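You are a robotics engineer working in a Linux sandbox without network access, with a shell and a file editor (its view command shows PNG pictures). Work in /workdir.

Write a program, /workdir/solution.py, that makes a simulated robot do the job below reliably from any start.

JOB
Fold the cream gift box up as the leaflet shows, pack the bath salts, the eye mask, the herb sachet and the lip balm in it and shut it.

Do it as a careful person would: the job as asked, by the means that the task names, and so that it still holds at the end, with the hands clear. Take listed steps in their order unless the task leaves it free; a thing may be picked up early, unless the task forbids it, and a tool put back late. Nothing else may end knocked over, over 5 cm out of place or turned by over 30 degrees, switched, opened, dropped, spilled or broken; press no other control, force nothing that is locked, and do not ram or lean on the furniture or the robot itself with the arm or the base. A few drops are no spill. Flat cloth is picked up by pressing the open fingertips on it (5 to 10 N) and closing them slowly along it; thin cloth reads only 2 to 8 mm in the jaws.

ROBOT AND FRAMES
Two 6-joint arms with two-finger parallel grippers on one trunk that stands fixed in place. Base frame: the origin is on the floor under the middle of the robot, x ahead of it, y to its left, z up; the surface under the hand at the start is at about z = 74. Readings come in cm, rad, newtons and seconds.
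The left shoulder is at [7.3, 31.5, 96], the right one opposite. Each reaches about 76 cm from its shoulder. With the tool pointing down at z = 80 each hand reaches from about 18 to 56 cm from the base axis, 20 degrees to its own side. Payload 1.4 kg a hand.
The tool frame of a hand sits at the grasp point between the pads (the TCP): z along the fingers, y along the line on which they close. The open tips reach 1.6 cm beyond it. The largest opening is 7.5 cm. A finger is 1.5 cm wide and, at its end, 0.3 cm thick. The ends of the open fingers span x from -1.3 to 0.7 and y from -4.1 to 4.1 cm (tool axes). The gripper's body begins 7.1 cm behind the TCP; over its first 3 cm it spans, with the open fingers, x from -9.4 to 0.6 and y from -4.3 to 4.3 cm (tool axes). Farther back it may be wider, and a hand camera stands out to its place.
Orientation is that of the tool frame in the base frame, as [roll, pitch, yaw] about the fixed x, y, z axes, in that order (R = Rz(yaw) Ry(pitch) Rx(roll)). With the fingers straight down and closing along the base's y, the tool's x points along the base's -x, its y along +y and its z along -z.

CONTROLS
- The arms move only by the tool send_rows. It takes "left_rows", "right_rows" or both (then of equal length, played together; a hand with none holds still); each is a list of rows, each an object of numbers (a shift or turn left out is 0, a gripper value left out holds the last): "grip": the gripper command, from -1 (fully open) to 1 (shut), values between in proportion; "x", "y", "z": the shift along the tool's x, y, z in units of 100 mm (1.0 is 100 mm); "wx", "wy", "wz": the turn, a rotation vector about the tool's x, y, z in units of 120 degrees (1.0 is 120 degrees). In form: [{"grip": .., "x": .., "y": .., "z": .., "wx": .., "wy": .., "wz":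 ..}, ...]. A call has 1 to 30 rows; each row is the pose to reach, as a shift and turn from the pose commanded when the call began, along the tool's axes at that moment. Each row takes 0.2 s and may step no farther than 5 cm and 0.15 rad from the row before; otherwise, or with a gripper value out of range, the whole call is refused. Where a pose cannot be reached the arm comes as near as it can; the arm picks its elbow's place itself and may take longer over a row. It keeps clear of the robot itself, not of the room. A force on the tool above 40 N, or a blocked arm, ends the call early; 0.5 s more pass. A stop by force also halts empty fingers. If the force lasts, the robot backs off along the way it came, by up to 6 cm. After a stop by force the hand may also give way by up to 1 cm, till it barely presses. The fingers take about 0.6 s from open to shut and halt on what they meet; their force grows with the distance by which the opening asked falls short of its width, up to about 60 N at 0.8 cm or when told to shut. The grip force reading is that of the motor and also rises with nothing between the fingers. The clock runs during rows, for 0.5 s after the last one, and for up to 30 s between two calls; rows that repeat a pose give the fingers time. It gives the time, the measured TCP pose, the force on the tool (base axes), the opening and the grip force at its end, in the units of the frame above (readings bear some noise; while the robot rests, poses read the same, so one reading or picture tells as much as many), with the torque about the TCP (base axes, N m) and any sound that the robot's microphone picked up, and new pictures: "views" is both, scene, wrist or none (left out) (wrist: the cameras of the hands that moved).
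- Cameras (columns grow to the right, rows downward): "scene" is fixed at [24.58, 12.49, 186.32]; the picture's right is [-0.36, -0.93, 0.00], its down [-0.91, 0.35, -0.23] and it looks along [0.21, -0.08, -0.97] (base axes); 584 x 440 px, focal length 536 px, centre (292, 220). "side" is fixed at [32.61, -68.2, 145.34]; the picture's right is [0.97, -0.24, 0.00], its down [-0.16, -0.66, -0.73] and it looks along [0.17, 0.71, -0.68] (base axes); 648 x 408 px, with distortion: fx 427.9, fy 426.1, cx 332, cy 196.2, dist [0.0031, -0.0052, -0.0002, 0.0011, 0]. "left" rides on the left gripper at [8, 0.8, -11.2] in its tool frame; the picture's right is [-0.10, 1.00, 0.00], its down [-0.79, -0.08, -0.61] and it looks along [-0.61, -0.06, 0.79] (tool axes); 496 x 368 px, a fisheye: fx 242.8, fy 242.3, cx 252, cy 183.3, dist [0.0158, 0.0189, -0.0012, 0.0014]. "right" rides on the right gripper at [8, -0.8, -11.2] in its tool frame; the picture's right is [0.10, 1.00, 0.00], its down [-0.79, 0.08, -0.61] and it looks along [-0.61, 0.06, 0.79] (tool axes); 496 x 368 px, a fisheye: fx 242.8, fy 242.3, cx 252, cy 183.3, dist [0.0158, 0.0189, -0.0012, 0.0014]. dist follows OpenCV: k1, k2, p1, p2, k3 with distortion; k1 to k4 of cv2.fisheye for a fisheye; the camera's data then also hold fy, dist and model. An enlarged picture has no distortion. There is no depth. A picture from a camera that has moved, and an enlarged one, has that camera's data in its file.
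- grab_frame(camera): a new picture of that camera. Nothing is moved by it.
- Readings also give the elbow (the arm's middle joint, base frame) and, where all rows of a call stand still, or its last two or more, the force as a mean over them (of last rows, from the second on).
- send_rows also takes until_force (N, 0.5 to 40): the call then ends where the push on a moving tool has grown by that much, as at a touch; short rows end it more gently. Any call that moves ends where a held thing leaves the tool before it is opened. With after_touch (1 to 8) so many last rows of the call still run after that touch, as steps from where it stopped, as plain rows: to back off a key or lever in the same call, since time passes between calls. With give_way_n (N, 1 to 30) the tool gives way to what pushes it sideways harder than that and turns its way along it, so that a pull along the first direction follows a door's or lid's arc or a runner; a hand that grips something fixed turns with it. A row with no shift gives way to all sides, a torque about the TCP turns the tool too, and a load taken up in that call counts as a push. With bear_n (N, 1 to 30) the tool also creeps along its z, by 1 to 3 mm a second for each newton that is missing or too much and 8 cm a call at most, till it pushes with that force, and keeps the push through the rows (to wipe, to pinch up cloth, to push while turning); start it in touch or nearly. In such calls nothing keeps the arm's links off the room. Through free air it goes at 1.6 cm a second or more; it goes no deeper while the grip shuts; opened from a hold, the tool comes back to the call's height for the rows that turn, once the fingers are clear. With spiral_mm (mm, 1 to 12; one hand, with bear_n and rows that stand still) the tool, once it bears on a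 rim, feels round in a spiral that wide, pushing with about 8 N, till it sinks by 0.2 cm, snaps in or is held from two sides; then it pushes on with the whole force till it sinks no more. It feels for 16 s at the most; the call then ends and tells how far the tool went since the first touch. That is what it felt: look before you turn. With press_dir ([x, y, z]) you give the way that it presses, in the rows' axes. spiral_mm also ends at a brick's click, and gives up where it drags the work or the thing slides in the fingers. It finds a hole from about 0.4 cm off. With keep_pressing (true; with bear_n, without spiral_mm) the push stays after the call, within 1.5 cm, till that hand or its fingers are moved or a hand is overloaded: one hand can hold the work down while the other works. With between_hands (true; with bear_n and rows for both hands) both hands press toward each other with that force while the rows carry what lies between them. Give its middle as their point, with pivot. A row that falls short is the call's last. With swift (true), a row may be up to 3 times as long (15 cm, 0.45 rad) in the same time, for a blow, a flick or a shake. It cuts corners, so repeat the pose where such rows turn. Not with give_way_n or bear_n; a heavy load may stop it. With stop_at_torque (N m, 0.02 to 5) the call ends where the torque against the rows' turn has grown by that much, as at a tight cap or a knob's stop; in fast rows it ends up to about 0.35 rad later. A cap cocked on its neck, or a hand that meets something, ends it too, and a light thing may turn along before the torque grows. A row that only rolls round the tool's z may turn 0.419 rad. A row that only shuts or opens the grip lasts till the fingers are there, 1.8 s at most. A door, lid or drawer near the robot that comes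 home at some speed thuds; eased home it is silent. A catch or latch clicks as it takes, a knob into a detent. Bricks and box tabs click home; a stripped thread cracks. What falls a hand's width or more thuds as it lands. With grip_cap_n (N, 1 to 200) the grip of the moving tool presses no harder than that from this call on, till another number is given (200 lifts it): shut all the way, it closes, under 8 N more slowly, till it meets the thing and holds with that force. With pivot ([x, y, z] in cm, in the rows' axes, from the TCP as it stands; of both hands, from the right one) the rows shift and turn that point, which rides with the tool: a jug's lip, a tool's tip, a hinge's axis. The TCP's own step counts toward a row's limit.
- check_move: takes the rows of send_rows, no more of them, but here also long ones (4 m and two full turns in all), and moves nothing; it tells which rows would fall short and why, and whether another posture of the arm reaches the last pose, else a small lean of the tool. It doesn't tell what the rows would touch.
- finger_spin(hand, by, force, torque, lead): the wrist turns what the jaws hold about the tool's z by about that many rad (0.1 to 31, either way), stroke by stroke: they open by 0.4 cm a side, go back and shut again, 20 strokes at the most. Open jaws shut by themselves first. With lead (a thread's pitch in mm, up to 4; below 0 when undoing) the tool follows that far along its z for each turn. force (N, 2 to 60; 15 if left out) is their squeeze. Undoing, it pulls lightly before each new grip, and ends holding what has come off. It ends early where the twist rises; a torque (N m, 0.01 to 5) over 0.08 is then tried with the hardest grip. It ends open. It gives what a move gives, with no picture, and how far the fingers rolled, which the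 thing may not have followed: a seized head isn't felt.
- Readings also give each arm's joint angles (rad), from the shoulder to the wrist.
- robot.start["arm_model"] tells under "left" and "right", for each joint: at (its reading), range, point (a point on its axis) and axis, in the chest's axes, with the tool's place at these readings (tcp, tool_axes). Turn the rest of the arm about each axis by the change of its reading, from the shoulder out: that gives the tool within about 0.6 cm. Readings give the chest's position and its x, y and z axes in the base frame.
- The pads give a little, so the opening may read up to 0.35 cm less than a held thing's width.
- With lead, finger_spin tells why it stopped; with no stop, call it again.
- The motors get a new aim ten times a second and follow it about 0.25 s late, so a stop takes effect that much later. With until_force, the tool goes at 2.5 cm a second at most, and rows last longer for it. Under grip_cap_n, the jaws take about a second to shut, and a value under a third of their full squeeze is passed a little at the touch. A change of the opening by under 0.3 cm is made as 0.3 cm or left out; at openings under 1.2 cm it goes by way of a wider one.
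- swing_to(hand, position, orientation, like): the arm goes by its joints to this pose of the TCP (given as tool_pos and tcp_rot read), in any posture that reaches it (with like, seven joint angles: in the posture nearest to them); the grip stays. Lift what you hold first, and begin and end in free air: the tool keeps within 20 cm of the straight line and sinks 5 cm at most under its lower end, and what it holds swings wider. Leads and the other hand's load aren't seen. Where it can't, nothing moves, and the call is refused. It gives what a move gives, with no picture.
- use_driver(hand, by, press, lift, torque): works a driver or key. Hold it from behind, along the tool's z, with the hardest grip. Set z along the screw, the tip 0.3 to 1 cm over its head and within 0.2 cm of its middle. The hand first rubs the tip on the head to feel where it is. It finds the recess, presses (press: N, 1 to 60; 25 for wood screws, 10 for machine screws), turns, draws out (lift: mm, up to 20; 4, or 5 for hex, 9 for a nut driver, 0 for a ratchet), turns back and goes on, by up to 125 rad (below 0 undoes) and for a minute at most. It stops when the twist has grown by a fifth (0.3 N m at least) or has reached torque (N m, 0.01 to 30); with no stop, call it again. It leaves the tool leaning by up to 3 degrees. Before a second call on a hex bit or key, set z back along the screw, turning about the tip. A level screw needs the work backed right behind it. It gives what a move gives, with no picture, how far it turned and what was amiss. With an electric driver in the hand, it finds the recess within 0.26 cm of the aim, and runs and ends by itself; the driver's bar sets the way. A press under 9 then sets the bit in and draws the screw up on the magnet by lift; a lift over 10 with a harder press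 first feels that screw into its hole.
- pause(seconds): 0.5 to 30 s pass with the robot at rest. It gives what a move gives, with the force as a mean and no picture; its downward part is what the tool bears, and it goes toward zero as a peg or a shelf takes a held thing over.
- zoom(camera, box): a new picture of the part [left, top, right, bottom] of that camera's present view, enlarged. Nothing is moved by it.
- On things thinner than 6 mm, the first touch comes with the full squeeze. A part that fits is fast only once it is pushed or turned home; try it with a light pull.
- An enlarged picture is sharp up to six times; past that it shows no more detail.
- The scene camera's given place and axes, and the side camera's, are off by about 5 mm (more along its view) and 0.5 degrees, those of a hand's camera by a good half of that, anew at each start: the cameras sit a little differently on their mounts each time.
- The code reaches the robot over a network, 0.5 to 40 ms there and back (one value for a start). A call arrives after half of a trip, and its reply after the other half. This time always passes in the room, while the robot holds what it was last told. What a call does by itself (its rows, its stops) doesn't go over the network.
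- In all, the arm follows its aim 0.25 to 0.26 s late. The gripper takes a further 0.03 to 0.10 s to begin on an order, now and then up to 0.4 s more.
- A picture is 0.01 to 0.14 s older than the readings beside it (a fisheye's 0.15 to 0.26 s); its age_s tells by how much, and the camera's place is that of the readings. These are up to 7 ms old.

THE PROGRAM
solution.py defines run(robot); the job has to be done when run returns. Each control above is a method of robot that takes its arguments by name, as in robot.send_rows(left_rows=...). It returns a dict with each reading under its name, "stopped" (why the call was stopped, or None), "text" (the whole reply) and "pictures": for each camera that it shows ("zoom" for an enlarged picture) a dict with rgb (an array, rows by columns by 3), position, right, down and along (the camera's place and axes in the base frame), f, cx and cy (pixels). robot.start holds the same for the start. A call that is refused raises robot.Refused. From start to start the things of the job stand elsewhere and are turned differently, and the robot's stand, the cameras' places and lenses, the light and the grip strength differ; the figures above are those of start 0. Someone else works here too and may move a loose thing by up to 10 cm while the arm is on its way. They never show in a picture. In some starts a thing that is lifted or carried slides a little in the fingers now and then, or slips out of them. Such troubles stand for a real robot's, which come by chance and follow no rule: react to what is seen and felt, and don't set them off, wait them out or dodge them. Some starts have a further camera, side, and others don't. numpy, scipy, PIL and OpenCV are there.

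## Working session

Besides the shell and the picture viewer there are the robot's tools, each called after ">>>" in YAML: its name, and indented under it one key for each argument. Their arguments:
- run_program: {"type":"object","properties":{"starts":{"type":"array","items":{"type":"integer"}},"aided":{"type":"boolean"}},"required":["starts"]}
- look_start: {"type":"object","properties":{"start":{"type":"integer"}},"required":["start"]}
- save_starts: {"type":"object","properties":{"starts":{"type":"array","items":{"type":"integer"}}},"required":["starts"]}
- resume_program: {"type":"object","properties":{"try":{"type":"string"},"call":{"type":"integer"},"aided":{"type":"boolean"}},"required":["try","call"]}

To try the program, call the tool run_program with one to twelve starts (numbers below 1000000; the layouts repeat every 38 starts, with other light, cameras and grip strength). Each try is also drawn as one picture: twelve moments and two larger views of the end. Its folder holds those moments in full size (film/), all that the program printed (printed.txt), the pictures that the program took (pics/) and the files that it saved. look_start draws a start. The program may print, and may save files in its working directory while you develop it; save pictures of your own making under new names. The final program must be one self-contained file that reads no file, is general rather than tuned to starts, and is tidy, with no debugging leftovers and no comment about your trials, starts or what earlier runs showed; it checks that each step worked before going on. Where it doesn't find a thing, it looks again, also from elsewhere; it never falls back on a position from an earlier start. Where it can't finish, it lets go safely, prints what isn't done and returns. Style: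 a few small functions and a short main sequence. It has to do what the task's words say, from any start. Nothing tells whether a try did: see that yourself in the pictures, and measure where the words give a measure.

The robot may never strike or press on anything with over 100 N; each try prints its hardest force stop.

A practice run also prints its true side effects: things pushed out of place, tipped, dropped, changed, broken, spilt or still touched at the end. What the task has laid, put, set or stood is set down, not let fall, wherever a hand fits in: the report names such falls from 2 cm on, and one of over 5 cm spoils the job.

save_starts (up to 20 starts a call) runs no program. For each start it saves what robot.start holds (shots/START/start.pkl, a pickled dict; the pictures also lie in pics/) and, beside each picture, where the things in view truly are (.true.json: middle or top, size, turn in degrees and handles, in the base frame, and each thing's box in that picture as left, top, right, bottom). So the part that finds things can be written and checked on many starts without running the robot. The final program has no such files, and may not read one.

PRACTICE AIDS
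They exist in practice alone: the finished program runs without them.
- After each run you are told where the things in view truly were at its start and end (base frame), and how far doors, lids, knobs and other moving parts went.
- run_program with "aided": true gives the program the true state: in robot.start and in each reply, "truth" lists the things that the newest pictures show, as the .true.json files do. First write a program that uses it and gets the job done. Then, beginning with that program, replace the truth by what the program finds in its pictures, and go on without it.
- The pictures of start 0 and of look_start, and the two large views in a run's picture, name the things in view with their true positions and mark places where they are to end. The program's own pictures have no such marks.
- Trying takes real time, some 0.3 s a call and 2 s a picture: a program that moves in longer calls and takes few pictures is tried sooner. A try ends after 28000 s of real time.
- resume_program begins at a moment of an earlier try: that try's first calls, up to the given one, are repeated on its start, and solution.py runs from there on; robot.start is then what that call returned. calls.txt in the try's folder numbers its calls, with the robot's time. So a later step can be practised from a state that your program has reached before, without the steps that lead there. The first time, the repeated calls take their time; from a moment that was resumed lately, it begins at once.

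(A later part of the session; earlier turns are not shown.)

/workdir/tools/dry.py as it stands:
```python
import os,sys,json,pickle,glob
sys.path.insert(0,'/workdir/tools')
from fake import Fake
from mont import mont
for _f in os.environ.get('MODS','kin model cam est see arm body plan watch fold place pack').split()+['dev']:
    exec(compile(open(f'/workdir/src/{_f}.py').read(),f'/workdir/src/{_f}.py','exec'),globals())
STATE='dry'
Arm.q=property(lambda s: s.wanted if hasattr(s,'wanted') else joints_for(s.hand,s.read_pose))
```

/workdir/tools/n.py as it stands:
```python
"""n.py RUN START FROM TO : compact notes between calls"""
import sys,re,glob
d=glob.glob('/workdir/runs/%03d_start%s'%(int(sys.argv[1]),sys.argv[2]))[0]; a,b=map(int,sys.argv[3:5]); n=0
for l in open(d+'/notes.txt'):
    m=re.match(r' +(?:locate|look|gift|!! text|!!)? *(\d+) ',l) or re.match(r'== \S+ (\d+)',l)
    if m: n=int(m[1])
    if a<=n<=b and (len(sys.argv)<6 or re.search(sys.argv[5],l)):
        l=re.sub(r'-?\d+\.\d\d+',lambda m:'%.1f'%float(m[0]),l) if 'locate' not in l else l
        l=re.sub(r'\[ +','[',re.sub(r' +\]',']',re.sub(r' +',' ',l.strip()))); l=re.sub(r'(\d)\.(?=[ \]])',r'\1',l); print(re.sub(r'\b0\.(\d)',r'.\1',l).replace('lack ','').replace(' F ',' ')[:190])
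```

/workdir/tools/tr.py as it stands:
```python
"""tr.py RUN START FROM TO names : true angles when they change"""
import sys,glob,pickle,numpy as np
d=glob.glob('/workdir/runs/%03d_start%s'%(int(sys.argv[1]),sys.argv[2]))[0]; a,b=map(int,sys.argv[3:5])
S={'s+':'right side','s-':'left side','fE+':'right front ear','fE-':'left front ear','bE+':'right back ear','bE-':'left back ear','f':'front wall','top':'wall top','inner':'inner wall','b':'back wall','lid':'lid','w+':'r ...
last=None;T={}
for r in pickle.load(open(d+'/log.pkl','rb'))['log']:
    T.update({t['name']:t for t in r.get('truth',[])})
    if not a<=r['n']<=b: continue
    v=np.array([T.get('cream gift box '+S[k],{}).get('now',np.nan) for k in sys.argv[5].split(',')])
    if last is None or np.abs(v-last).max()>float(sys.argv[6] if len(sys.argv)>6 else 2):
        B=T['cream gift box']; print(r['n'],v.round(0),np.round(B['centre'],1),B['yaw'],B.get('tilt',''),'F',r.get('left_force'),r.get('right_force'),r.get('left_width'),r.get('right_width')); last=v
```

>>> run_program:
  starts: [39,41,46,48,54,62,65,69]
  aided: true

```text
start 39: the program ran to its end; ended at 1990 s after 1097 calls; force stops 1, the hardest at 40 N; side effects: gift box lid is still touched; picture: runs/092_start39/film.png
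truly, at the start (base frame, cm): cream gift box middle [46.4, -1.6, 74.1], turned 158.0 degrees; bath salts middle [39.4, 26.1, 76.2], turned -96.0 degrees; cream gift box inside top [46.3, -1.7, 74.3], turned 158.0 degrees; eye mask middle [46.9, 24.5, 76.1], turned -101.0 degrees; herb sachet middle [61.9, 22.1, 76.1], turned -102.0 degrees; lip balm middle [54.5, 23.7, 76.2], turned -95.0 degrees; cream gift box right back ear middle [32.2, -7.0, 74.1], turned to 0.0 degrees (shut 90.0, open 0.0); cream gift box right side middle [36.1, 2.6, 74.1], turned to 0.0 degrees (shut 90.0, open 0.0); cream gift box right front ear middle [40.0, 12.3, 74.1], turned to -0.0 degrees (shut 90.0, open 0.0); cream gift box right lid wing middle [29.4, -16.9, 74.1], turned to 0.0 degrees (shut 90.0, open 0.0); gift board middle [50.7, 24.3, 74.6], turned -99.0 degrees; cream gift box back wall middle [42.5, -11.2, 74.1], turned to -0.0 degrees (shut 90.0, open 0.0); cream gift box lid middle [38.8, -20.4, 74.1], turned to 0.0 degrees (shut 90.0, open 0.0); cream gift box inner wall middle [52.3, 13.2, 74.1], turned to 0.0 degrees (shut 90.0, open 0.0); cream gift box wall top middle [51.3, 10.6, 74.1], turned to -0.0 degrees (shut 90.0, open 0.0); cream gift box front wall middle [50.2, 8.0, 74.1], turned to -0.0 degrees (shut 90.0, open 0.0)
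truly, at the end (base frame, cm): cream gift box middle [36.6, -13.0, 74.1], turned -180.0 degrees; bath salts middle [33.1, -10.0, 75.3], turned 0.0 degrees; cream gift box inside top [36.6, -13.2, 74.3], turned -180.0 degrees; eye mask middle [40.2, -17.0, 75.2], turned 179.0 degrees; herb sachet middle [40.1, -10.2, 75.2], turned 179.0 degrees; lip balm middle [33.3, -17.0, 75.3], turned 0.0 degrees; cream gift box back wall middle [36.6, -21.0, 76.6], turned to 88.2 degrees (shut 90.0, open 0.0); cream gift box lid middle [36.6, -13.9, 81.0], turned to 76.9 degrees (shut 90.0, open 0.0); cream gift box lid flap middle [36.6, -5.6, 81.2], turned to 69.6 degrees (shut 90.0, open 0.0); cream gift box left back ear middle [42.6, -20.6, 76.7], turned to 89.4 degrees (shut 90.0, open 0.0); cream gift box right back ear middle [30.6, -20.6, 76.7], turned to 89.4 degrees (shut 90.0, open 0.0); cream gift box wall top middle [36.6, -5.4, 79.2], turned to 72.0 degrees (shut 90.0, open 0.0); cream gift box left lid wing middle [44.9, -13.1, 79.2], turned to 87.4 degrees (shut 90.0, open 0.0); cream gift box right lid wing middle [28.4, -13.1, 79.2], turned to 89.6 degrees (shut 90.0, open 0.0); cream gift box front wall middle [36.6, -5.1, 76.6], turned to 89.7 degrees (shut 90.0, open 0.0); cream gift box inner wall middle [36.6, -5.8, 76.8], turned to 106.8 degrees (shut 90.0, open 0.0)
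truly, parts that move: cream gift box right back ear turns from 90 (shut) to 0 (open) degrees: 0 at the start, -8.6 to 135.2 on the way, 89.4 at the end; cream gift box right side turns from 90 (shut) to 0 (open) degrees: 0 at the start, 0 to 138.7 on the way, 88.4 at the end; cream gift box right front ear turns from 90 (shut) to 0 (open) degrees: -0 at the start, -8.6 to 152.2 on the way, 89.6 at the end; cream gift box right lid wing turns from 90 (shut) to 0 (open) degrees: 0 at the start, 0 to 155.3 on the way, 89.6 at the end; cream gift box back wall turns from 90 (shut) to 0 (open) degrees: -0 at the start, -1.6 to 90.5 on the way, 88.2 at the end; cream gift box lid turns from 90 (shut) to 0 (open) degrees: 0 at the start, -1.1 to 89.9 on the way, 76.9 at the end; cream gift box inner wall turns from 90 (shut) to 0 (open) degrees: 0 at the start, 0 to 122.5 on the way, 106.8 at the end; cream gift box wall top turns from 90 (shut) to 0 (open) degrees: -0 at the start, -0.3 to 81 on the way, 72 at the end
== survey 0 t=0
== ready 29 t=53
== sides 160 t=269
== ears 300 t=573
== up 371 t=726
Taking it up again: a move was stopped: stopped in row 15 (right hand): the force on the tool passed its limit at 40 N (the readings are from after the stop); the commanded pose is now the measured one
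== front 545 t=996
== back 611 t=1156
== lid 684 t=1347
== check 684 t=1347
== pack 808 t=1528
Taking it up again: the tuck flap catches on the front wall
Taking it up again: the lid doesn't stay shut
Taking it up again: the tuck flap catches on the front wall
TROUBLE the lid isn't ajar
== trouble 1097 t=1990

start 41: the program ran to its end; ended at 2078 s after 1114 calls; force stops 0; side effects: none; picture: runs/092_start41/film.png
truly, at the start (base frame, cm): cream gift box middle [48.0, -33.9, 74.1], turned 162.0 degrees; bath salts middle [39.9, 4.1, 76.2], turned -27.0 degrees; cream gift box inside top [47.9, -34.0, 74.3], turned 162.0 degrees; eye mask middle [44.0, 10.5, 76.1], turned -32.0 degrees; herb sachet middle [51.5, 23.8, 76.1], turned -33.0 degrees; lip balm middle [47.4, 17.3, 76.2], turned -26.0 degrees; cream gift box right front ear middle [40.6, -20.5, 74.1], turned to -0.0 degrees (shut 90.0, open 0.0); cream gift box right side middle [37.4, -30.5, 74.1], turned to 0.0 degrees (shut 90.0, open 0.0); cream gift box wall top middle [52.0, -21.3, 74.1], turned to -0.0 degrees (shut 90.0, open 0.0); cream gift box front wall middle [51.1, -24.0, 74.1], turned to -0.0 degrees (shut 90.0, open 0.0); cream gift box inner wall middle [52.8, -18.7, 74.1], turned to 0.0 degrees (shut 90.0, open 0.0); cream gift box right back ear middle [34.3, -40.3, 74.1], turned to 0.0 degrees (shut 90.0, open 0.0); cream gift box left front ear middle [61.7, -27.3, 74.1], turned to -0.0 degrees (shut 90.0, open 0.0); cream gift box back wall middle [44.8, -43.8, 74.1], turned to -0.0 degrees (shut 90.0, open 0.0); cream gift box left side middle [58.6, -37.3, 74.1], turned to 0.0 degrees (shut 90.0, open 0.0); gift board middle [45.6, 14.0, 74.6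], turned -30.0 degrees
truly, at the end (base frame, cm): cream gift box middle [38.6, -7.3, 74.1], turned 156.0 degrees; bath salts middle [42.8, -6.5, 75.3], turned -23.0 degrees; cream gift box inside top [38.5, -7.4, 74.3], turned 156.0 degrees; eye mask middle [33.8, -9.2, 75.2], turned -23.0 degrees; herb sachet middle [36.4, -3.2, 75.2], turned -23.0 degrees; lip balm middle [41.0, -12.2, 75.3], turned -23.0 degrees; cream gift box lid flap middle [34.6, -16.4, 93.1], turned to 80.3 degrees (shut 90.0, open 0.0); cream gift box lid middle [34.0, -17.8, 85.3], turned to 37.3 degrees (shut 90.0, open 0.0); cream gift box left lid wing middle [42.3, -19.4, 85.7], turned to 89.0 degrees (shut 90.0, open 0.0); cream gift box right lid wing middle [27.2, -12.8, 85.7], turned to 88.8 degrees (shut 90.0, open 0.0); cream gift box back wall middle [34.8, -16.0, 76.0], turned to 49.5 degrees (shut 90.0, open 0.0); cream gift box left back ear middle [41.0, -16.8, 76.7], turned to 85.9 degrees (shut 90.0, open 0.0); cream gift box right back ear middle [30.0, -12.0, 76.7], turned to 86.1 degrees (shut 90.0, open 0.0); gift board middle [46.0, 15.2, 74.6], turned -28.0 degrees; cream gift box left side middle [46.6, -10.8, 76.6], turned to 88.7 degrees (shut 90.0, open 0.0); cream gift box right side middle [30.6, -3.8, 76.6], turned to 88.7 degrees (shut 90.0, open 0.0)
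truly, parts that move: cream gift box right front ear turns from 90 (shut) to 0 (open) degrees: -0 at the start, -15.6 to 143.6 on the way, 89.6 at the end; cream gift box right side turns from 90 (shut) to 0 (open) degrees: 0 at the start, 0 to 141.8 on the way, 88.7 at the end; cream gift box wall top turns from 90 (shut) to 0 (open) degrees: -0 at the start, -4.7 to 79.8 on the way, 79.4 at the end; cream gift box front wall turns from 90 (shut) to 0 (open) degrees: -0 at the start, -5.2 to 91.8 on the way, 89.5 at the end; cream gift box inner wall turns from 90 (shut) to 0 (open) degrees: 0 at the start, 0 to 127.9 on the way, 99.6 at the end; cream gift box right back ear turns from 90 (shut) to 0 (open) degrees: 0 at the start, -15.5 to 148.2 on the way, 86.1 at the end; cream gift box left front ear turns from 90 (shut) to 0 (open) degrees: -0 at the start, -10 to 148.8 on the way, 89.7 at the end; cream gift box back wall turns from 90 (shut) to 0 (open) degrees: -0 at the start, -1.7 to 90.6 on the way, 49.5 at the end
== survey 0 t=0
== ready 29 t=51
== sides 159 t=244
== ears 263 t=464
== up 333 t=612
== front 518 t=923
== back 586 t=1074
== lid 670 t=1284
== check 670 t=1284
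== pack 776 t=1444
Taking it up again: the lid doesn't stay shut
Taking it up again: the lid doesn't stay shut
Taking it up again: the lid doesn't stay shut
TROUBLE the lid doesn't stay shut
== trouble 1114 t=2078

start 46: the program ran to its end; ended at 2124 s after 1071 calls; force stops 0; side effects: none; picture: runs/092_start46/film.png
truly, at the start (base frame, cm): cream gift box middle [29.3, -6.4, 74.1], turned 177.0 degrees; bath salts middle [62.1, 38.1, 76.2], turned 126.0 degrees; cream gift box inside top [29.3, -6.6, 74.3], turned 177.0 degrees; eye mask middle [55.5, 34.3, 76.1], turned 121.0 degrees; herb sachet middle [42.7, 26.2, 76.1], turned 120.0 degrees; lip balm middle [49.3, 29.9, 76.2], turned 127.0 degrees; cream gift box front wall middle [29.8, 3.9, 74.1], turned to -0.0 degrees (shut 90.0, open 0.0); cream gift box wall top middle [30.0, 6.7, 74.1], turned to -0.0 degrees (shut 90.0, open 0.0); cream gift box right side middle [18.2, -5.9, 74.1], turned to -0.0 degrees (shut 90.0, open 0.0); cream gift box right front ear middle [18.7, 4.6, 74.1], turned to -0.0 degrees (shut 90.0, open 0.0); cream gift box inner wall middle [30.1, 9.4, 74.1], turned to 0.0 degrees (shut 90.0, open 0.0); cream gift box left side middle [40.4, -7.0, 74.1], turned to -0.0 degrees (shut 90.0, open 0.0); cream gift box left front ear middle [40.9, 3.5, 74.1], turned to -0.0 degrees (shut 90.0, open 0.0); cream gift box back wall middle [28.8, -16.8, 74.1], turned to -0.0 degrees (shut 90.0, open 0.0); cream gift box right back ear middle [17.7, -16.2, 74.1], turned to 0.0 degrees (shut 90.0, open 0.0); cream gift box left back ear middle [39.8, -17.3, 74.1], turned to 0.0 degrees (shut 90.0, open 0.0)
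truly, at the end (base frame, cm): cream gift box middle [37.7, 3.0, 74.1], turned 170.0 degrees; bath salts middle [41.5, 4.5, 75.3], turned 170.0 degrees; cream gift box inside top [37.7, 2.8, 74.3], turned 170.0 degrees; eye mask middle [33.1, -0.7, 75.2], turned 170.0 degrees; herb sachet middle [34.2, 6.1, 75.2], turned 169.0 degrees; lip balm middle [40.6, -1.7, 75.3], turned 170.0 degrees; cream gift box lid flap middle [35.6, -8.9, 93.2], turned to 76.2 degrees (shut 90.0, open 0.0); cream gift box lid middle [35.6, -9.4, 85.1], turned to 31.4 degrees (shut 90.0, open 0.0); cream gift box right lid wing middle [27.7, -6.2, 85.7], turned to 87.7 degrees (shut 90.0, open 0.0); gift board middle [52.6, 32.0, 74.6], turned 123.0 degrees; cream gift box right front ear middle [33.4, 11.4, 76.7], turned to 89.6 degrees (shut 90.0, open 0.0); cream gift box left lid wing middle [44.0, -9.1, 85.7], turned to 88.2 degrees (shut 90.0, open 0.0); cream gift box wall top middle [39.0, 10.5, 79.1], turned to 83.0 degrees (shut 90.0, open 0.0); cream gift box front wall middle [39.1, 10.8, 76.6], turned to 89.4 degrees (shut 90.0, open 0.0); cream gift box inner wall middle [39.0, 10.1, 76.7], turned to 96.1 degrees (shut 90.0, open 0.0); cream gift box back wall middle [36.1, -6.5, 76.0], turned to 48.1 degrees (shut 90.0, open 0.0)
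truly, parts that move: cream gift box front wall turns from 90 (shut) to 0 (open) degrees: -0 at the start, -2.5 to 90.7 on the way, 89.4 at the end; cream gift box wall top turns from 90 (shut) to 0 (open) degrees: -0 at the start, -0.3 to 83.4 on the way, 83 at the end; cream gift box right side turns from 90 (shut) to 0 (open) degrees: -0 at the start, -0 to 139.6 on the way, 88.8 at the end; cream gift box right front ear turns from 90 (shut) to 0 (open) degrees: -0 at the start, -10.6 to 151.5 on the way, 89.6 at the end; cream gift box inner wall turns from 90 (shut) to 0 (open) degrees: 0 at the start, 0 to 128.1 on the way, 96.1 at the end; cream gift box left side turns from 90 (shut) to 0 (open) degrees: -0 at the start, -0 to 140.3 on the way, 88.8 at the end; cream gift box left front ear turns from 90 (shut) to 0 (open) degrees: -0 at the start, -12 to 146.5 on the way, 89.6 at the end; cream gift box back wall turns from 90 (shut) to 0 (open) degrees: -0 at the start, -3.5 to 90.5 on the way, 48.1 at the end
== survey 0 t=0
== ready 29 t=58
== sides 173 t=366
== ears 287 t=623
== up 355 t=781
== front 468 t=951
== back 536 t=1109
== lid 621 t=1345
== check 621 t=1345
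== pack 730 t=1502
Taking it up again: the lid doesn't stay shut
Taking it up again: the lid doesn't stay shut
Taking it up again: the lid doesn't stay shut
TROUBLE the lid doesn't stay shut
== trouble 1071 t=2124

start 48: the program ran to its end; ended at 1765 s after 921 calls; force stops 0; side effects: none; picture: runs/092_start48/film.png
truly, at the start (base frame, cm): cream gift box middle [42.8, -19.5, 74.1], turned -176.0 degrees; bath salts middle [58.3, 3.0, 76.2], turned 45.0 degrees; cream gift box inside top [42.9, -19.6, 74.3], turned -176.0 degrees; eye mask middle [53.5, 8.9, 76.1], turned 40.0 degrees; herb sachet middle [43.3, 20.1, 76.1], turned 39.0 degrees; lip balm middle [48.1, 14.2, 76.2], turned 46.0 degrees; cream gift box right front ear middle [31.0, -9.8, 74.1], turned to -0.0 degrees (shut 90.0, open 0.0); cream gift box right side middle [31.8, -20.3, 74.1], turned to 0.0 degrees (shut 90.0, open 0.0); cream gift box front wall middle [42.1, -9.1, 74.1], turned to -0.0 degrees (shut 90.0, open 0.0); cream gift box wall top middle [41.9, -6.3, 74.1], turned to -0.0 degrees (shut 90.0, open 0.0); cream gift box inner wall middle [41.7, -3.6, 74.1], turned to 0.0 degrees (shut 90.0, open 0.0); gift board middle [50.6, 11.4, 74.6], turned 42.0 degrees; cream gift box right back ear middle [32.5, -30.6, 74.1], turned to 0.0 degrees (shut 90.0, open 0.0); cream gift box back wall middle [43.6, -29.8, 74.1], turned to -0.0 degrees (shut 90.0, open 0.0); cream gift box left front ear middle [53.1, -8.2, 74.1], turned to -0.0 degrees (shut 90.0, open 0.0); cream gift box left side middle [53.9, -18.6, 74.1], turned to 0.0 degrees (shut 90.0, open 0.0)
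truly, at the end (base frame, cm): cream gift box middle [36.4, -10.0, 74.1], turned 174.0 degrees; bath salts middle [40.0, -14.7, 75.3], turned -5.0 degrees; eye mask middle [40.4, -7.3, 75.2], turned -6.0 degrees; herb sachet middle [32.6, -6.5, 75.2], turned -7.0 degrees; lip balm middle [32.5, -13.5, 75.3], turned -6.0 degrees; cream gift box lid middle [35.5, -18.6, 85.1], turned to 55.9 degrees (shut 90.0, open 0.0); cream gift box right lid wing middle [27.5, -15.9, 84.8], turned to 87.1 degrees (shut 90.0, open 0.0); cream gift box lid flap middle [35.9, -14.9, 93.5], turned to 26.9 degrees (shut 90.0, open 0.0); cream gift box back wall middle [35.4, -19.4, 76.1], turned to 52.2 degrees (shut 90.0, open 0.0); cream gift box right back ear middle [29.7, -17.1, 76.6], turned to 86.5 degrees (shut 90.0, open 0.0); cream gift box left lid wing middle [43.9, -17.6, 84.8], turned to 88.0 degrees (shut 90.0, open 0.0); cream gift box left back ear middle [41.5, -18.3, 76.6], turned to 86.5 degrees (shut 90.0, open 0.0); cream gift box right side middle [27.8, -9.2, 76.6], turned to 89.0 degrees (shut 90.0, open 0.0); cream gift box left side middle [45.1, -10.9, 76.6], turned to 89.0 degrees (shut 90.0, open 0.0)
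truly, parts that move: cream gift box right front ear turns from 90 (shut) to 0 (open) degrees: -0 at the start, -5.7 to 149.4 on the way, 89.6 at the end; cream gift box right side turns from 90 (shut) to 0 (open) degrees: 0 at the start, 0 to 137.3 on the way, 89 at the end; cream gift box front wall turns from 90 (shut) to 0 (open) degrees: -0 at the start, -4.1 to 90.5 on the way, 89.5 at the end; cream gift box wall top turns from 90 (shut) to 0 (open) degrees: -0 at the start, -0.2 to 81.8 on the way, 81.3 at the end; cream gift box inner wall turns from 90 (shut) to 0 (open) degrees: 0 at the start, 0 to 120.5 on the way, 97.7 at the end; cream gift box right back ear turns from 90 (shut) to 0 (open) degrees: 0 at the start, -5.7 to 146.3 on the way, 86.5 at the end; cream gift box back wall turns from 90 (shut) to 0 (open) degrees: -0 at the start, -1.6 to 90.2 on the way, 52.2 at the end; cream gift box left front ear turns from 90 (shut) to 0 (open) degrees: -0 at the start, -8.5 to 147.2 on the way, 89.6 at the end
== survey 0 t=0
== ready 29 t=51
== sides 140 t=216
== ears 235 t=431
== up 290 t=531
== front 350 t=634
== back 468 t=910
== lid 547 t=1117
== check 547 t=1117
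== pack 672 t=1310
Taking it up again: the lid isn't ajar
Taking it up again: the lid doesn't stay shut
Taking it up again: the lid isn't ajar
TROUBLE the lid doesn't stay shut
== trouble 921 t=1765

start 54: the program ran to its end; ended at 2431 s after 1701 calls; force stops 3, the hardest at 61 N; side effects: gift box is still touched; gift box inner is still touched; gift box right front ear is still touched; gift box left front ear is still touched; picture: runs/092_start54/film.png
truly, at the start (base frame, cm): cream gift box middle [45.7, -14.6, 74.1], turned 173.0 degrees; bath salts middle [65.8, 10.7, 76.2], turned 49.0 degrees; cream gift box inside top [45.6, -14.8, 74.3], turned 173.0 degrees; eye mask middle [60.7, 16.2, 76.1], turned 44.0 degrees; herb sachet middle [49.8, 26.8, 76.1], turned 43.0 degrees; lip balm middle [54.9, 21.3, 76.2], turned 50.0 degrees; cream gift box right side middle [34.6, -13.4, 74.1], turned to -0.0 degrees (shut 90.0, open 0.0); cream gift box right front ear middle [35.8, -3.0, 74.1], turned to -0.0 degrees (shut 90.0, open 0.0); cream gift box right back ear middle [33.5, -23.6, 74.1], turned to 0.0 degrees (shut 90.0, open 0.0); cream gift box front wall middle [46.8, -4.3, 74.1], turned to -0.0 degrees (shut 90.0, open 0.0); cream gift box wall top middle [47.2, -1.6, 74.1], turned to -0.0 degrees (shut 90.0, open 0.0); cream gift box back wall middle [44.5, -25.0, 74.1], turned to -0.0 degrees (shut 90.0, open 0.0); cream gift box inner wall middle [47.5, 1.2, 74.1], turned to 0.0 degrees (shut 90.0, open 0.0); cream gift box right lid wing middle [33.3, -33.9, 74.1], turned to 0.0 degrees (shut 90.0, open 0.0); cream gift box left side middle [56.7, -15.9, 74.1], turned to 0.0 degrees (shut 90.0, open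 0.0); cream gift box left front ear middle [57.9, -5.5, 74.1], turned to -0.0 degrees (shut 90.0, open 0.0)
truly, at the end (base frame, cm): cream gift box middle [37.6, -9.2, 74.1], turned -165.0 degrees; bath salts middle [65.8, 10.7, 76.2], turned 49.0 degrees; cream gift box inside top [37.7, -9.4, 74.3], turned -165.0 degrees; eye mask middle [60.7, 16.2, 76.1], turned 44.0 degrees; herb sachet middle [49.8, 26.8, 76.1], turned 43.0 degrees; lip balm middle [54.9, 21.3, 76.2], turned 50.0 degrees; cream gift box right front ear middle [29.5, -4.5, 77.3], turned to 110.1 degrees (shut 90.0, open 0.0); cream gift box front wall middle [35.0, 0.9, 74.2], turned to 0.0 degrees (shut 90.0, open 0.0); cream gift box inner wall middle [34.9, 1.5, 74.6], turned to 154.1 degrees (shut 90.0, open 0.0); cream gift box wall top middle [34.4, 3.5, 74.3], turned to 21.8 degrees (shut 90.0, open 0.0); cream gift box back wall middle [40.2, -19.2, 74.1], turned to 0.0 degrees (shut 90.0, open 0.0); cream gift box left back ear middle [45.4, -15.5, 76.6], turned to 79.8 degrees (shut 90.0, open 0.0); cream gift box right back ear middle [33.1, -18.4, 77.3], turned to 85.6 degrees (shut 90.0, open 0.0); cream gift box right side middle [28.6, -11.5, 76.5], turned to 74.2 degrees (shut 90.0, open 0.0); cream gift box left side middle [46.0, -7.0, 76.6], turned to 90.3 degrees (shut 90.0, open 0.0); cream gift box left front ear middle [41.3, -0.5, 76.6], turned to 91.4 degrees (shut 90.0, open 0.0)
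truly, parts that move: cream gift box right side turns from 90 (shut) to 0 (open) degrees: -0 at the start, -0 to 136.8 on the way, 74.2 at the end; cream gift box right front ear turns from 90 (shut) to 0 (open) degrees: -0 at the start, -4.8 to 156.8 on the way, 110.1 at the end; cream gift box right back ear turns from 90 (shut) to 0 (open) degrees: 0 at the start, -4.7 to 149.2 on the way, 85.6 at the end; cream gift box front wall turns from 90 (shut) to 0 (open) degrees: -0 at the start, -0.4 to 88.6 on the way, 0 at the end; cream gift box wall top turns from 90 (shut) to 0 (open) degrees: -0 at the start, -0.2 to 25.8 on the way, 21.8 at the end; cream gift box back wall turns from 90 (shut) to 0 (open) degrees: -0 at the start, -6.1 to 0.7 on the way, 0 at the end; cream gift box inner wall turns from 90 (shut) to 0 (open) degrees: 0 at the start, 0 to 154.9 on the way, 154.1 at the end; cream gift box right lid wing turns from 90 (shut) to 0 (open) degrees: 0 at the start, 0 to 0 on the way, 0 at the end
== survey 0 t=0
== ready 29 t=51
== sides 156 t=242
== ears 259 t=464
== up 326 t=588
Taking it up again: the front doesn't stay up
Taking it up again: the front doesn't stay up
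Taking it up again: the front doesn't stay up
TROUBLE a move was stopped: stopped in row 1 (left hand): the force on the tool passed its limit at 61 N (the readings are from after the stop); the commanded pose is now the measured one
== trouble 1701 t=2431

start 62: the program ran to its end; ended at 69 s after 33 calls; force stops 0; side effects: none; picture: runs/092_start62/film.png
truly, at the start (base frame, cm): cream gift box middle [53.6, -25.0, 74.1], turned 148.0 degrees; bath salts middle [50.0, 8.5, 76.2], turned -87.0 degrees; cream gift box inside top [53.5, -25.2, 74.3], turned 148.0 degrees; eye mask middle [57.6, 8.2, 76.1], turned -92.0 degrees; herb sachet middle [72.8, 8.2, 76.1], turned -93.0 degrees; lip balm middle [65.2, 8.6, 76.2], turned -86.0 degrees; cream gift box right back ear middle [38.7, -27.9, 74.1], turned to 0.0 degrees (shut 90.0, open 0.0); cream gift box right side middle [44.2, -19.1, 74.1], turned to 0.0 degrees (shut 90.0, open 0.0); cream gift box right lid wing middle [34.2, -37.1, 74.1], turned to 0.0 degrees (shut 90.0, open 0.0); cream gift box right front ear middle [49.8, -10.2, 74.1], turned to -0.0 degrees (shut 90.0, open 0.0); cream gift box back wall middle [48.1, -33.8, 74.1], turned to -0.0 degrees (shut 90.0, open 0.0); cream gift box lid middle [42.9, -42.2, 74.1], turned to -0.0 degrees (shut 90.0, open 0.0); cream gift box front wall middle [59.1, -16.2, 74.1], turned to -0.0 degrees (shut 90.0, open 0.0); gift board middle [61.4, 8.6, 74.6], turned -90.0 degrees; cream gift box wall top middle [60.6, -13.9, 74.1], turned to -0.0 degrees (shut 90.0, open 0.0); cream gift box lid flap middle [37.9, -50.1, 74.1], turned to 0.0 degrees (shut 90.0, open 0.0)
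truly, at the end (base frame, cm): cream gift box middle [53.6, -25.0, 74.1], turned 148.0 degrees; bath salts middle [50.0, 8.5, 76.2], turned -87.0 degrees; cream gift box inside top [53.5, -25.2, 74.3], turned 148.0 degrees; eye mask middle [57.6, 8.2, 76.1], turned -92.0 degrees; herb sachet middle [72.8, 8.2, 76.1], turned -93.0 degrees; lip balm middle [65.2, 8.6, 76.2], turned -86.0 degrees; cream gift box right lid wing middle [34.2, -37.1, 74.1], turned to 0.0 degrees (shut 90.0, open 0.0); cream gift box lid flap middle [37.9, -50.1, 74.1], turned to 0.0 degrees (shut 90.0, open 0.0); gift board middle [61.4, 8.6, 74.6], turned -90.0 degrees; cream gift box lid middle [42.9, -42.2, 74.1], turned to -0.0 degrees (shut 90.0, open 0.0); cream gift box right back ear middle [38.7, -27.9, 74.1], turned to 0.0 degrees (shut 90.0, open 0.0); cream gift box back wall middle [48.1, -33.8, 74.1], turned to -0.0 degrees (shut 90.0, open 0.0); cream gift box left lid wing middle [51.2, -47.8, 74.1], turned to 0.0 degrees (shut 90.0, open 0.0); cream gift box right side middle [44.2, -19.1, 74.1], turned to 0.0 degrees (shut 90.0, open 0.0); cream gift box left back ear middle [57.5, -39.7, 74.1], turned to 0.0 degrees (shut 90.0, open 0.0); cream gift box right front ear middle [49.8, -10.2, 74.1], turned to -0.0 degrees (shut 90.0, open 0.0)
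truly, parts that move: cream gift box right back ear turns from 90 (shut) to 0 (open) degrees: 0 at the start, 0 to 0 on the way, 0 at the end; cream gift box right side turns from 90 (shut) to 0 (open) degrees: 0 at the start, 0 to 0 on the way, 0 at the end; cream gift box right lid wing turns from 90 (shut) to 0 (open) degrees: 0 at the start, 0 to 0 on the way, 0 at the end; cream gift box right front ear turns from 90 (shut) to 0 (open) degrees: -0 at the start, -0 to -0 on the way, -0 at the end; cream gift box back wall turns from 90 (shut) to 0 (open) degrees: -0 at the start, -0 to -0 on the way, -0 at the end; cream gift box lid turns from 90 (shut) to 0 (open) degrees: -0 at the start, -0 to -0 on the way, -0 at the end; cream gift box front wall turns from 90 (shut) to 0 (open) degrees: -0 at the start, -0 to -0 on the way, -0 at the end; cream gift box wall top turns from 90 (shut) to 0 (open) degrees: -0 at the start, -0 to -0 on the way, -0 at the end
== survey 0 t=0
== ready 29 t=54
Taking it up again: the hands find no room for it
TROUBLE the left arm finds no clear way
== trouble 33 t=69

start 65: the program ran to its end; ended at 1716 s after 929 calls; force stops 0; side effects: none; picture: runs/092_start65/film.png
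truly, at the start (base frame, cm): cream gift box middle [35.2, -18.2, 74.1], turned 172.0 degrees; bath salts middle [32.5, 29.2, 76.2], turned -164.0 degrees; cream gift box inside top [35.2, -18.4, 74.3], turned 172.0 degrees; eye mask middle [33.8, 21.7, 76.1], turned -169.0 degrees; herb sachet middle [37.3, 6.9, 76.1], turned -170.0 degrees; lip balm middle [36.0, 14.4, 76.2], turned -163.0 degrees; cream gift box front wall middle [36.7, -8.0, 74.1], turned to -0.0 degrees (shut 90.0, open 0.0); cream gift box wall top middle [37.1, -5.2, 74.1], turned to -0.0 degrees (shut 90.0, open 0.0); cream gift box left side middle [46.2, -19.8, 74.1], turned to 0.0 degrees (shut 90.0, open 0.0); cream gift box right side middle [24.2, -16.7, 74.1], turned to 0.0 degrees (shut 90.0, open 0.0); cream gift box back wall middle [33.7, -28.5, 74.1], turned to -0.0 degrees (shut 90.0, open 0.0); cream gift box left front ear middle [47.7, -9.4, 74.1], turned to -0.0 degrees (shut 90.0, open 0.0); cream gift box inner wall middle [37.4, -2.5, 74.1], turned to 0.0 degrees (shut 90.0, open 0.0); cream gift box right front ear middle [25.7, -6.3, 74.1], turned to -0.0 degrees (shut 90.0, open 0.0); cream gift box left back ear middle [44.7, -30.0, 74.1], turned to 0.0 degrees (shut 90.0, open 0.0); cream gift box right back ear middle [22.8, -26.9, 74.1], turned to 0.0 degrees (shut 90.0, open 0.0)
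truly, at the end (base frame, cm): cream gift box middle [37.1, -9.9, 74.1], turned 177.0 degrees; bath salts middle [33.0, -6.4, 75.3], turned 177.0 degrees; cream gift box inside top [37.1, -10.0, 74.3], turned 177.0 degrees; eye mask middle [33.1, -13.4, 75.2], turned 178.0 degrees; herb sachet middle [40.5, -7.3, 75.2], turned 178.0 degrees; lip balm middle [40.7, -13.9, 75.3], turned 177.0 degrees; cream gift box lid flap middle [36.5, -23.6, 93.4], turned to 40.1 degrees (shut 90.0, open 0.0); cream gift box right lid wing middle [28.3, -21.0, 85.1], turned to 87.8 degrees (shut 90.0, open 0.0); cream gift box lid middle [36.5, -23.1, 84.4], turned to 41.2 degrees (shut 90.0, open 0.0); cream gift box left lid wing middle [44.8, -21.7, 85.1], turned to 88.5 degrees (shut 90.0, open 0.0); cream gift box right back ear middle [30.8, -17.3, 76.6], turned to 87.2 degrees (shut 90.0, open 0.0); cream gift box back wall middle [36.7, -19.7, 75.6], turned to 37.3 degrees (shut 90.0, open 0.0); gift board middle [35.1, 18.1, 74.6], turned -167.0 degrees; cream gift box left back ear middle [42.7, -17.7, 76.6], turned to 89.7 degrees (shut 90.0, open 0.0); cream gift box right side middle [28.4, -9.5, 76.6], turned to 89.1 degrees (shut 90.0, open 0.0); cream gift box left side middle [45.8, -10.3, 76.6], turned to 89.0 degrees (shut 90.0, open 0.0)
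truly, parts that move: cream gift box front wall turns from 90 (shut) to 0 (open) degrees: -0 at the start, -7.3 to 91.4 on the way, 89.5 at the end; cream gift box wall top turns from 90 (shut) to 0 (open) degrees: -0 at the start, -0.2 to 81.9 on the way, 81.5 at the end; cream gift box left side turns from 90 (shut) to 0 (open) degrees: 0 at the start, 0 to 138 on the way, 89 at the end; cream gift box right side turns from 90 (shut) to 0 (open) degrees: 0 at the start, 0 to 140.5 on the way, 89.1 at the end; cream gift box back wall turns from 90 (shut) to 0 (open) degrees: -0 at the start, -1.7 to 90.5 on the way, 37.3 at the end; cream gift box left front ear turns from 90 (shut) to 0 (open) degrees: -0 at the start, -7.2 to 135 on the way, 89.6 at the end; cream gift box inner wall turns from 90 (shut) to 0 (open) degrees: 0 at the start, 0 to 130.3 on the way, 97.5 at the end; cream gift box right front ear turns from 90 (shut) to 0 (open) degrees: -0 at the start, -12.5 to 150 on the way, 89.6 at the end
== survey 0 t=0
== ready 29 t=53
== sides 226 t=393
== ears 333 t=627
== up 403 t=788
== front 499 t=924
== back 578 t=1095
== lid 656 t=1295
== check 656 t=1295
== pack 771 t=1464
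Taking it up again: the tuck flap catches on the front wall
== shut 929 t=1716

start 69: the program ran to its end; ended at 241 s after 142 calls; force stops 0; side effects: none; picture: runs/092_start69/film.png
truly, at the start (base frame, cm): cream gift box middle [52.5, -17.9, 74.1], turned 39.0 degrees; bath salts middle [50.3, 17.3, 76.2], turned -81.0 degrees; cream gift box inside top [52.4, -17.7, 74.3], turned 39.0 degrees; eye mask middle [57.9, 17.7, 76.1], turned -86.0 degrees; herb sachet middle [73.0, 19.3, 76.1], turned -87.0 degrees; lip balm middle [65.4, 18.9, 76.2], turned -80.0 degrees; cream gift box left lid wing middle [31.8, -8.1, 74.1], turned to 0.0 degrees (shut 90.0, open 0.0); cream gift box left back ear middle [37.4, -16.7, 74.1], turned to 0.0 degrees (shut 90.0, open 0.0); cream gift box lid middle [39.9, -2.1, 74.1], turned to 0.0 degrees (shut 90.0, open 0.0); cream gift box back wall middle [46.0, -9.8, 74.1], turned to -0.0 degrees (shut 90.0, open 0.0); cream gift box lid flap middle [34.0, 5.3, 74.1], turned to 0.0 degrees (shut 90.0, open 0.0); cream gift box left side middle [43.8, -24.8, 74.1], turned to -0.0 degrees (shut 90.0, open 0.0); cream gift box right lid wing middle [47.5, 4.5, 74.1], turned to 0.0 degrees (shut 90.0, open 0.0); cream gift box right back ear middle [54.7, -2.9, 74.1], turned to 0.0 degrees (shut 90.0, open 0.0); cream gift box left front ear middle [50.4, -33.0, 74.1], turned to -0.0 degrees (shut 90.0, open 0.0); cream gift box right side middle [61.2, -10.9, 74.1], turned to 0.0 degrees (shut 90.0, open 0.0)
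truly, at the end (base frame, cm): cream gift box middle [45.4, -12.6, 74.2], turned 36.0 degrees; bath salts middle [50.3, 17.3, 76.2], turned -81.0 degrees; cream gift box inside top [45.3, -12.5, 74.3], turned 36.0 degrees; eye mask middle [57.9, 17.7, 76.1], turned -86.0 degrees; herb sachet middle [73.0, 19.3, 76.1], turned -87.0 degrees; lip balm middle [65.4, 18.9, 76.2], turned -80.0 degrees; cream gift box left front ear middle [42.7, -27.7, 74.2], turned to -0.0 degrees (shut 90.0, open 0.0); cream gift box left side middle [36.4, -19.3, 74.2], turned to 0.0 degrees (shut 90.0, open 0.0); cream gift box left back ear middle [30.3, -10.9, 74.2], turned to 0.0 degrees (shut 90.0, open 0.0); cream gift box wall top middle [53.2, -23.2, 74.2], turned to 0.0 degrees (shut 90.0, open 0.0); cream gift box front wall middle [51.5, -21.0, 74.2], turned to 0.0 degrees (shut 90.0, open 0.0); cream gift box inner wall middle [54.8, -25.4, 74.2], turned to -0.0 degrees (shut 90.0, open 0.0); cream gift box lid flap middle [27.8, 11.2, 74.1], turned to 0.0 degrees (shut 90.0, open 0.0); cream gift box right lid wing middle [41.3, 9.9, 74.2], turned to 0.0 degrees (shut 90.0, open 0.0)
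truly, parts that move: cream gift box left lid wing turns from 90 (shut) to 0 (open) degrees: 0 at the start, 0 to 0 on the way, 0 at the end; cream gift box left back ear turns from 90 (shut) to 0 (open) degrees: 0 at the start, 0 to 0 on the way, 0 at the end; cream gift box lid turns from 90 (shut) to 0 (open) degrees: 0 at the start, 0 to 0 on the way, -0 at the end; cream gift box back wall turns from 90 (shut) to 0 (open) degrees: -0 at the start, -0 to -0 on the way, 0 at the end; cream gift box lid flap turns from 90 (shut) to 0 (open) degrees: 0 at the start, 0 to 0 on the way, 0 at the end; cream gift box left side turns from 90 (shut) to 0 (open) degrees: -0 at the start, -0 to -0 on the way, 0 at the end; cream gift box right lid wing turns from 90 (shut) to 0 (open) degrees: 0 at the start, 0 to 0 on the way, 0 at the end; cream gift box right back ear turns from 90 (shut) to 0 (open) degrees: 0 at the start, -13.7 to 0 on the way, -1.3 at the end
== survey 0 t=0
== ready 29 t=49
Taking it up again: the hands find no room for it
Taking it up again: the hands find no room for it
Taking it up again: the hands find no room for it
TROUBLE the hands find no room for it
== trouble 142 t=241
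```

```bash
cd /workdir; cat /tmp/t6_all.txt | grep -c START; grep TROUBLE /tmp/t6_all.txt; python3 tools/n.py 092 41 805 862 | cut -c1-125 | grep -v locate | awk 'NR<5 || NR%2==0 || NR>20'
```

```text
38
START 23 [ 54. -23. 165.] edge 34 /sides /up /back /lid TROUBLE pack the bath salts is out of reach [ 42.    -9.   140.01] END 406 828 88
START 24 [ 54. -24. 148.] edge 38 /sides /sides /up /front /back /lid TROUBLE shut the left arm can't reach that far [ 45.6   -9.   140.01] END 489 957 157
805 32>36 29>21 62>62 [-2.0 13.4 5.3] [-.0 .2 -.3] [0 -.7 1.6]
806 35>40 30>23 62>62 [-1.8 13.0 5.7] [-.2 .3 -.3] [0 -.8 2]
807 38>44 32>23 62>62 [-1.7 12.5 6.1] [-.3 .4 -.3] [-0 -1 2.3]
808 42>46 34>24 62>62 [-1.6 12.2 6.3] [-.4 .2 -.2] [-0 -1.2 2.7]
810 48>54 38>26 62>62 [-1.9 11.1 6.9] [-.1 .5 -.3] [0 -1.4 3.4]
812 55>60 42>29 62>62 [-1.8 10.2 7.2] [-.2 .4 -.3] [0 -1.9 4.2]
814 62>67 45>30 62>62 [-1.7 9.4 7.2] [-.3 .3 -.0] [0 -2.1 4.8]
816 69>74 46>30 62>62 [-1.6 8.5 7.3] [-.4 .1 .1] [-0 -1.5 5]
818 76>83 47>31 62>62 [-1.4 7.6 6.7] [-.6 .1 .6] [0 -.9 5.2]
820 83>90 48>32 62>62 [-1.2 6.6 6.8] [-.8 .2 .4] [0 .7 5.3]
822 90>90 50>41 62>62 [-1.3 6.1 6.7] [-.7 -.1 .3] [-0 1.8 4.7]
look 826 expected lid=60 | off -.8 -.0 -.4 bE+=84(90) lid=43(42) bE-=85(90)
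831 89>90 43>42 56>62 [-1.9 -4.6 15.6] [-.1 .1 .3] [0 0 0]
832 89>90 43>42 60>62 [-1.9 -4.6 15.3] [-.1 .1 .4] [-0 -.2 0]
833 89>90 43>42 64>63 [-1.7 -4.4 15.0] [-.3 -.1 .5] [-0 -.5 .3]
834 89>90 43>42 68>65 [-1.7 -4.3 14.9] [-.3 -.2 .5] [0 -.6 1]
835 89>90 43>43 72>72 [-1.7 -4.3 14.4] [-.3 -.1 .8] [-0 -.4 1.6]
836 89>90 43>43 76>77 [-1.7 -4.2 14.2] [-.3 -.2 .8] [0 -.8 2.3]
837 89>90 43>43 80>82 [-1.7 -4.0 14.1] [-.3 -.2 .7] [0 -1.1 3]
838 89>90 43>42 83>86 [-1.7 -3.9 14.0] [-.3 -.3 .7] [0 -1.3 3.6]
839 89>90 43>43 87>94 [-1.7 -3.7 13.6] [-.3 -.4 .9] [-0 -1.3 4.3]
841 89>90 43>45 91>98 [-1.6 -3.9 13.0] [-.4 -.1 1.3] [-0 -0 4.6]
842 89>90 43>44 94>103 [-1.6 -3.5 13.2] [-.4 -.3 1.1] [-0 -2.1 5.3]
843 89>90 43>43 98>109 [-1.7 -3.2 13.1] [-.3 -.5 1.0] [0 -2.9 6]
844 89>90 43>42 101>116 [-1.5 -2.9 13.1] [-.5 -.8 .9] [-0 -3.2 6.7]
845 89>90 43>41 105>125 [-1.1 -2.4 13.0] [-.9 -1.1 1.0] [0 -3.1 7.3]
846 89>90 43>41 108>131 [-.9 -2.1 12.8] [-1.1 -1.3 1.1] [0 -2.7 7.8]
848 89>91 47>40 108>124 [-.8 -2.7 11.7] [-1.2 -1.3 1.4] [-0 0 7.3]
849 89>91 50>40 108>121 [-.7 -2.7 11.6] [-1.3 -1.8 .7] [0 -1.7 7.4]
850 89>91 54>40 108>120 [-.8 -2.8 11.5] [-1.2 -2.1 -.0] [0 -1.2 7.5]
851 89>90 58>40 108>75 [-.6 -3.3 10.2] [-1.4 -2.0 .5] [0 .9 7.4]
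852 89>90 62>40 108>73 [-.3 -3.5 9.2] [-1.7 -2.1 .6] [0 .8 7.3]
853 89>90 65>40 108>73 [-.7 -3.5 9.2] [-1.3 -2.4 -.3] [-0 .3 7.3]
854 89>90 69>40 108>73 [-.6 -3.9 7.9] [-1.4 -2.2 .1] [0 1.8 7.2]
855 89>90 73>40 108>73 [-.7 -3.9 7.5] [-1.3 -2.3 -.4] [0 1.5 7.1]
856 89>90 76>40 108>73 [-.7 -4.1 6.4] [-1.3 -2.2 -.2] [0 2.1 7]
857 89>90 80>40 108>73 [-.8 -4.0 5.7] [-1.2 -2.4 -.5] [0 1.8 7]
861 89>90 90>40 90>73 [-1.5 -5.3 3.6] [-.5 .8 1.5] [-.9 1.1 5.7]
```

```bash
cd /workdir && for s in 39 41 46 48 65; do grep -A1 "== pack" runs/092_start$s/notes.txt | tail -1 | sed 's/.*\] off/off/' | cut -c1-200; done; python3 tools/tr.py 092 41 835 862 b,flap,lid,f,top,inner 2 | cut -c1-70
```

```text
off -0.0 0.1 0.3 fE+=83(90) inner=102(107) top=77(72) | bE+=79 s+=88 fE+=90 wing+=90 b=12 lid=30 inner=107 top=72 f=90 flap=60 bE-=77 wing-=88 s-=88 fE-=90
off -0.9 0.1 -0.1  | fE+=90 s+=89 top=80 f=90 inner=100 bE+=86 fE-=90 b=19 s-=89 wing+=89 lid=21 flap=62 wing-=89 bE-=86
off 0.8 -0.3 -0.2 top=77(83) inner=102(96) bE+=88(82) | f=89 top=83 s+=89 fE+=90 inner=96 s-=89 fE-=90 b=28 bE+=82 bE-=89 flap=59 lid=27 wing+=88 wing-=88
off -0.1 0.1 -0.4 top=77(82) inner=103(98) bE-=83(78) | fE+=90 s+=89 f=90 top=82 inner=98 bE+=85 b=12 fE-=90 s-=89 wing+=87 lid=30 flap=61 wing-=88 bE-=78
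off 0.4 -0.1 -0.7 top=77(82) inner=102(97) flap=65(60) | f=90 top=82 s-=89 s+=89 b=12 fE-=90 inner=97 fE+=90 bE-=89 bE+=87 wing+=88 flap=60 lid=28 wing-=89
835 [ 90.  72.  43.  90.  80. 100.] [38.8 -9.2 74.1] 165.0 0 F [-2.4, 
836 [ 90.  77.  43.  90.  80. 100.] [38.8 -9.2 74.1] 165.0 0 F [5.0, 0
837 [ 90.  82.  43.  90.  80. 100.] [38.8 -9.2 74.1] 165.0 0 F [3.1, 0
838 [ 90.  86.  42.  90.  80. 100.] [38.8 -9.2 74.1] 165.0 0 F [1.5, 2
839 [ 90.  94.  43.  90.  80. 100.] [38.8 -9.2 74.1] 165.0 0 F [-0.8, 
841 [ 90.  98.  45.  90.  80. 100.] [38.8 -9.2 74.1] 165.0 0 F [-4.4, 
842 [ 90. 103.  44.  90.  80. 100.] [38.8 -9.2 74.1] 165.0 0 F [1.1, 4
843 [ 90. 109.  43.  90.  80. 100.] [38.8 -9.2 74.1] 165.0 0 F [-4.8, 
844 [ 90. 116.  42.  90.  80. 100.] [38.8 -9.2 74.1] 165.0 0 F [5.7, 2
845 [ 90. 125.  41.  90.  80. 100.] [38.8 -9.2 74.1] 165.0 0 F [3.3, 2
846 [ 90. 131.  41.  90.  80. 100.] [38.8 -9.2 74.1] 165.0 0 F [2.6, 2
848 [ 91. 124.  40.  90.  80. 100.] [38.8 -9.2 74.1] 165.0 0 F [5.7, 0
849 [ 91. 121.  40.  90.  80. 100.] [38.8 -9.1 74.1] 165.0 0 F [-0.4, 
851 [ 90.  75.  40.  90.  80. 100.] [38.8 -8.2 74.1] 161.0 0 F [0.5, 0
```

```bash
cd /workdir && cat tools/views.py | head -30; python3 tools/views.py 92:41:825,826; python3 tools/tr.py 092 41 800 862 b,lid,w+,w-,s+,s-,bE+,bE- 4 | cut -c1-70
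```

```text
"""stored views with truth"""
import os
exec(open('/workdir/tools/dry.py').read().replace('Arm.q=property','_q=property'))
def opened(run,s):
    w=Dev(Fake(int(s)%38)); w.L=pickle.load(open('/workdir/runs/%03d_start%s/log.pkl'%(int(run),s),'rb')); return w,w.L['views']
def grown(v):
    k=list(range(len(v['x']))); k+=list(range(len(Belief().x)-len(k))); P=v['P'][np.ix_(k,k)]; return v['x'][k],P+np.diag([1e-7*(i>=len(v['x'])) for i in range(len(k))])
def reset(w,v):
    w.belief.x,w.belief.P=grown(v); w.__dict__.update(copy.deepcopy(v['more'])); w.robot.T=v['T']; w.robot.n=v['n']
    for a,st in zip(w.arms,v['arms']): a.__dict__.update(st)
    w.holder=next((a for a in w.arms if a.hand==v['holder']),None)
def restore(w,v,belief=True):
    if belief: reset(w,v)
    return seen(w,dict(v['pic'],rgb=cv2.imdecode(v['jpg'],1)),next((a for a in w.arms if a.hand==v['hand']),None))
def draw(view,size=(480,360)):
    im=view.pic['rgb'][...,::-1].copy(); P=panel_poses(view.belief); pts=place_points(P[EDGE_PANEL],EDGE_POINT)
    vis=first_hits(P,view.camera()[:3,3],place_points(P[EDGE_PANEL],EDGE_POINT+.15*EDGE_OUT))>.98
    for u,s in zip(view.pixels(pts)[vis],view.shows(pts)[vis]): cv2.circle(im,tuple(int(round(x)) for x in np.clip(u,-99,999)),1,(0,0,255) if s else (255,80,0),-1)
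    return cv2.resize(im,size)
def grey(im,size=(480,360)): return cv2.resize(cv2.cvtColor((im*127+128).clip(0,255).astype(np.uint8),cv2.COLOR_GRAY2BGR),size)
if __name__=='__main__' and sys.argv[0].endswith('views.py'):
    ims=[]
    for a in sys.argv[1:]:
        r,s,ns=a.split(':'); w,V=opened(r,s)
        for n in ns.split(','):
            v=restore(w,min(V,key=lambda v:abs(v['n']-int(n.rstrip('c'))))); ims+=[draw(v)]+[grey(v.card)]*n.endswith('c')
    mont(ims,'/tmp/m.png',2 if len(ims)<5 else 3)
800 [18. 21. 89. 89. 89. 89. 86. 86.] [ 38.6 -10.2  74.1] 165.0 0 F [-
802 [24. 21. 89. 89. 89. 89. 86. 86.] [ 38.7 -10.   74.1] 166.0 0 F [-
804 [32. 21. 89. 89. 89. 89. 86. 86.] [38.7 -9.9 74.1] 165.0 0 F [-2.2
806 [40. 23. 89. 89. 89. 89. 86. 86.] [38.6 -9.9 74.2] 165.0 0 F [-2.1
807 [44. 23. 89. 89. 89. 89. 86. 86.] [38.6 -9.9 74.2] 165.0 0 F [-2.5
809 [50. 26. 89. 89. 89. 89. 86. 86.] [38.5 -9.8 74.2] 164.0 0 F [-2.3
810 [54. 26. 89. 89. 89. 89. 86. 86.] [38.6 -9.9 74.1] 165.0 0 F [-1.2
812 [60. 29. 89. 89. 89. 89. 87. 87.] [38.5 -9.8 74.2] 165.0 0 F [-1.7
814 [67. 30. 89. 89. 89. 89. 88. 88.] [38.5 -9.8 74.2] 165.0 0 F [-1.3
816 [74. 30. 89. 89. 89. 89. 88. 88.] [38.5 -9.8 74.1] 165.0 0 F [-1.5
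817 [79. 31. 89. 89. 89. 89. 89. 89.] [38.5 -9.8 74.1] 165.0 0 F [-1.8
818 [83. 31. 89. 89. 89. 89. 89. 89.] [38.5 -9.8 74.1] 165.0 0 F [-2.4
819 [89. 31. 89. 89. 89. 89. 90. 90.] [38.5 -9.8 74.1] 164.0 0 F [-1.5
821 [90. 38. 89. 89. 89. 89. 90. 90.] [38.5 -9.8 74.1] 164.0 0 F [-1.2
823 [90. 45. 89. 89. 89. 89. 90. 90.] [38.7 -9.4 74.1] 165.0 0 F [-1.1
847 [91. 40. 89. 89. 89. 89. 90. 90.] [38.8 -9.2 74.1] 165.0 0 F [4.0,
```

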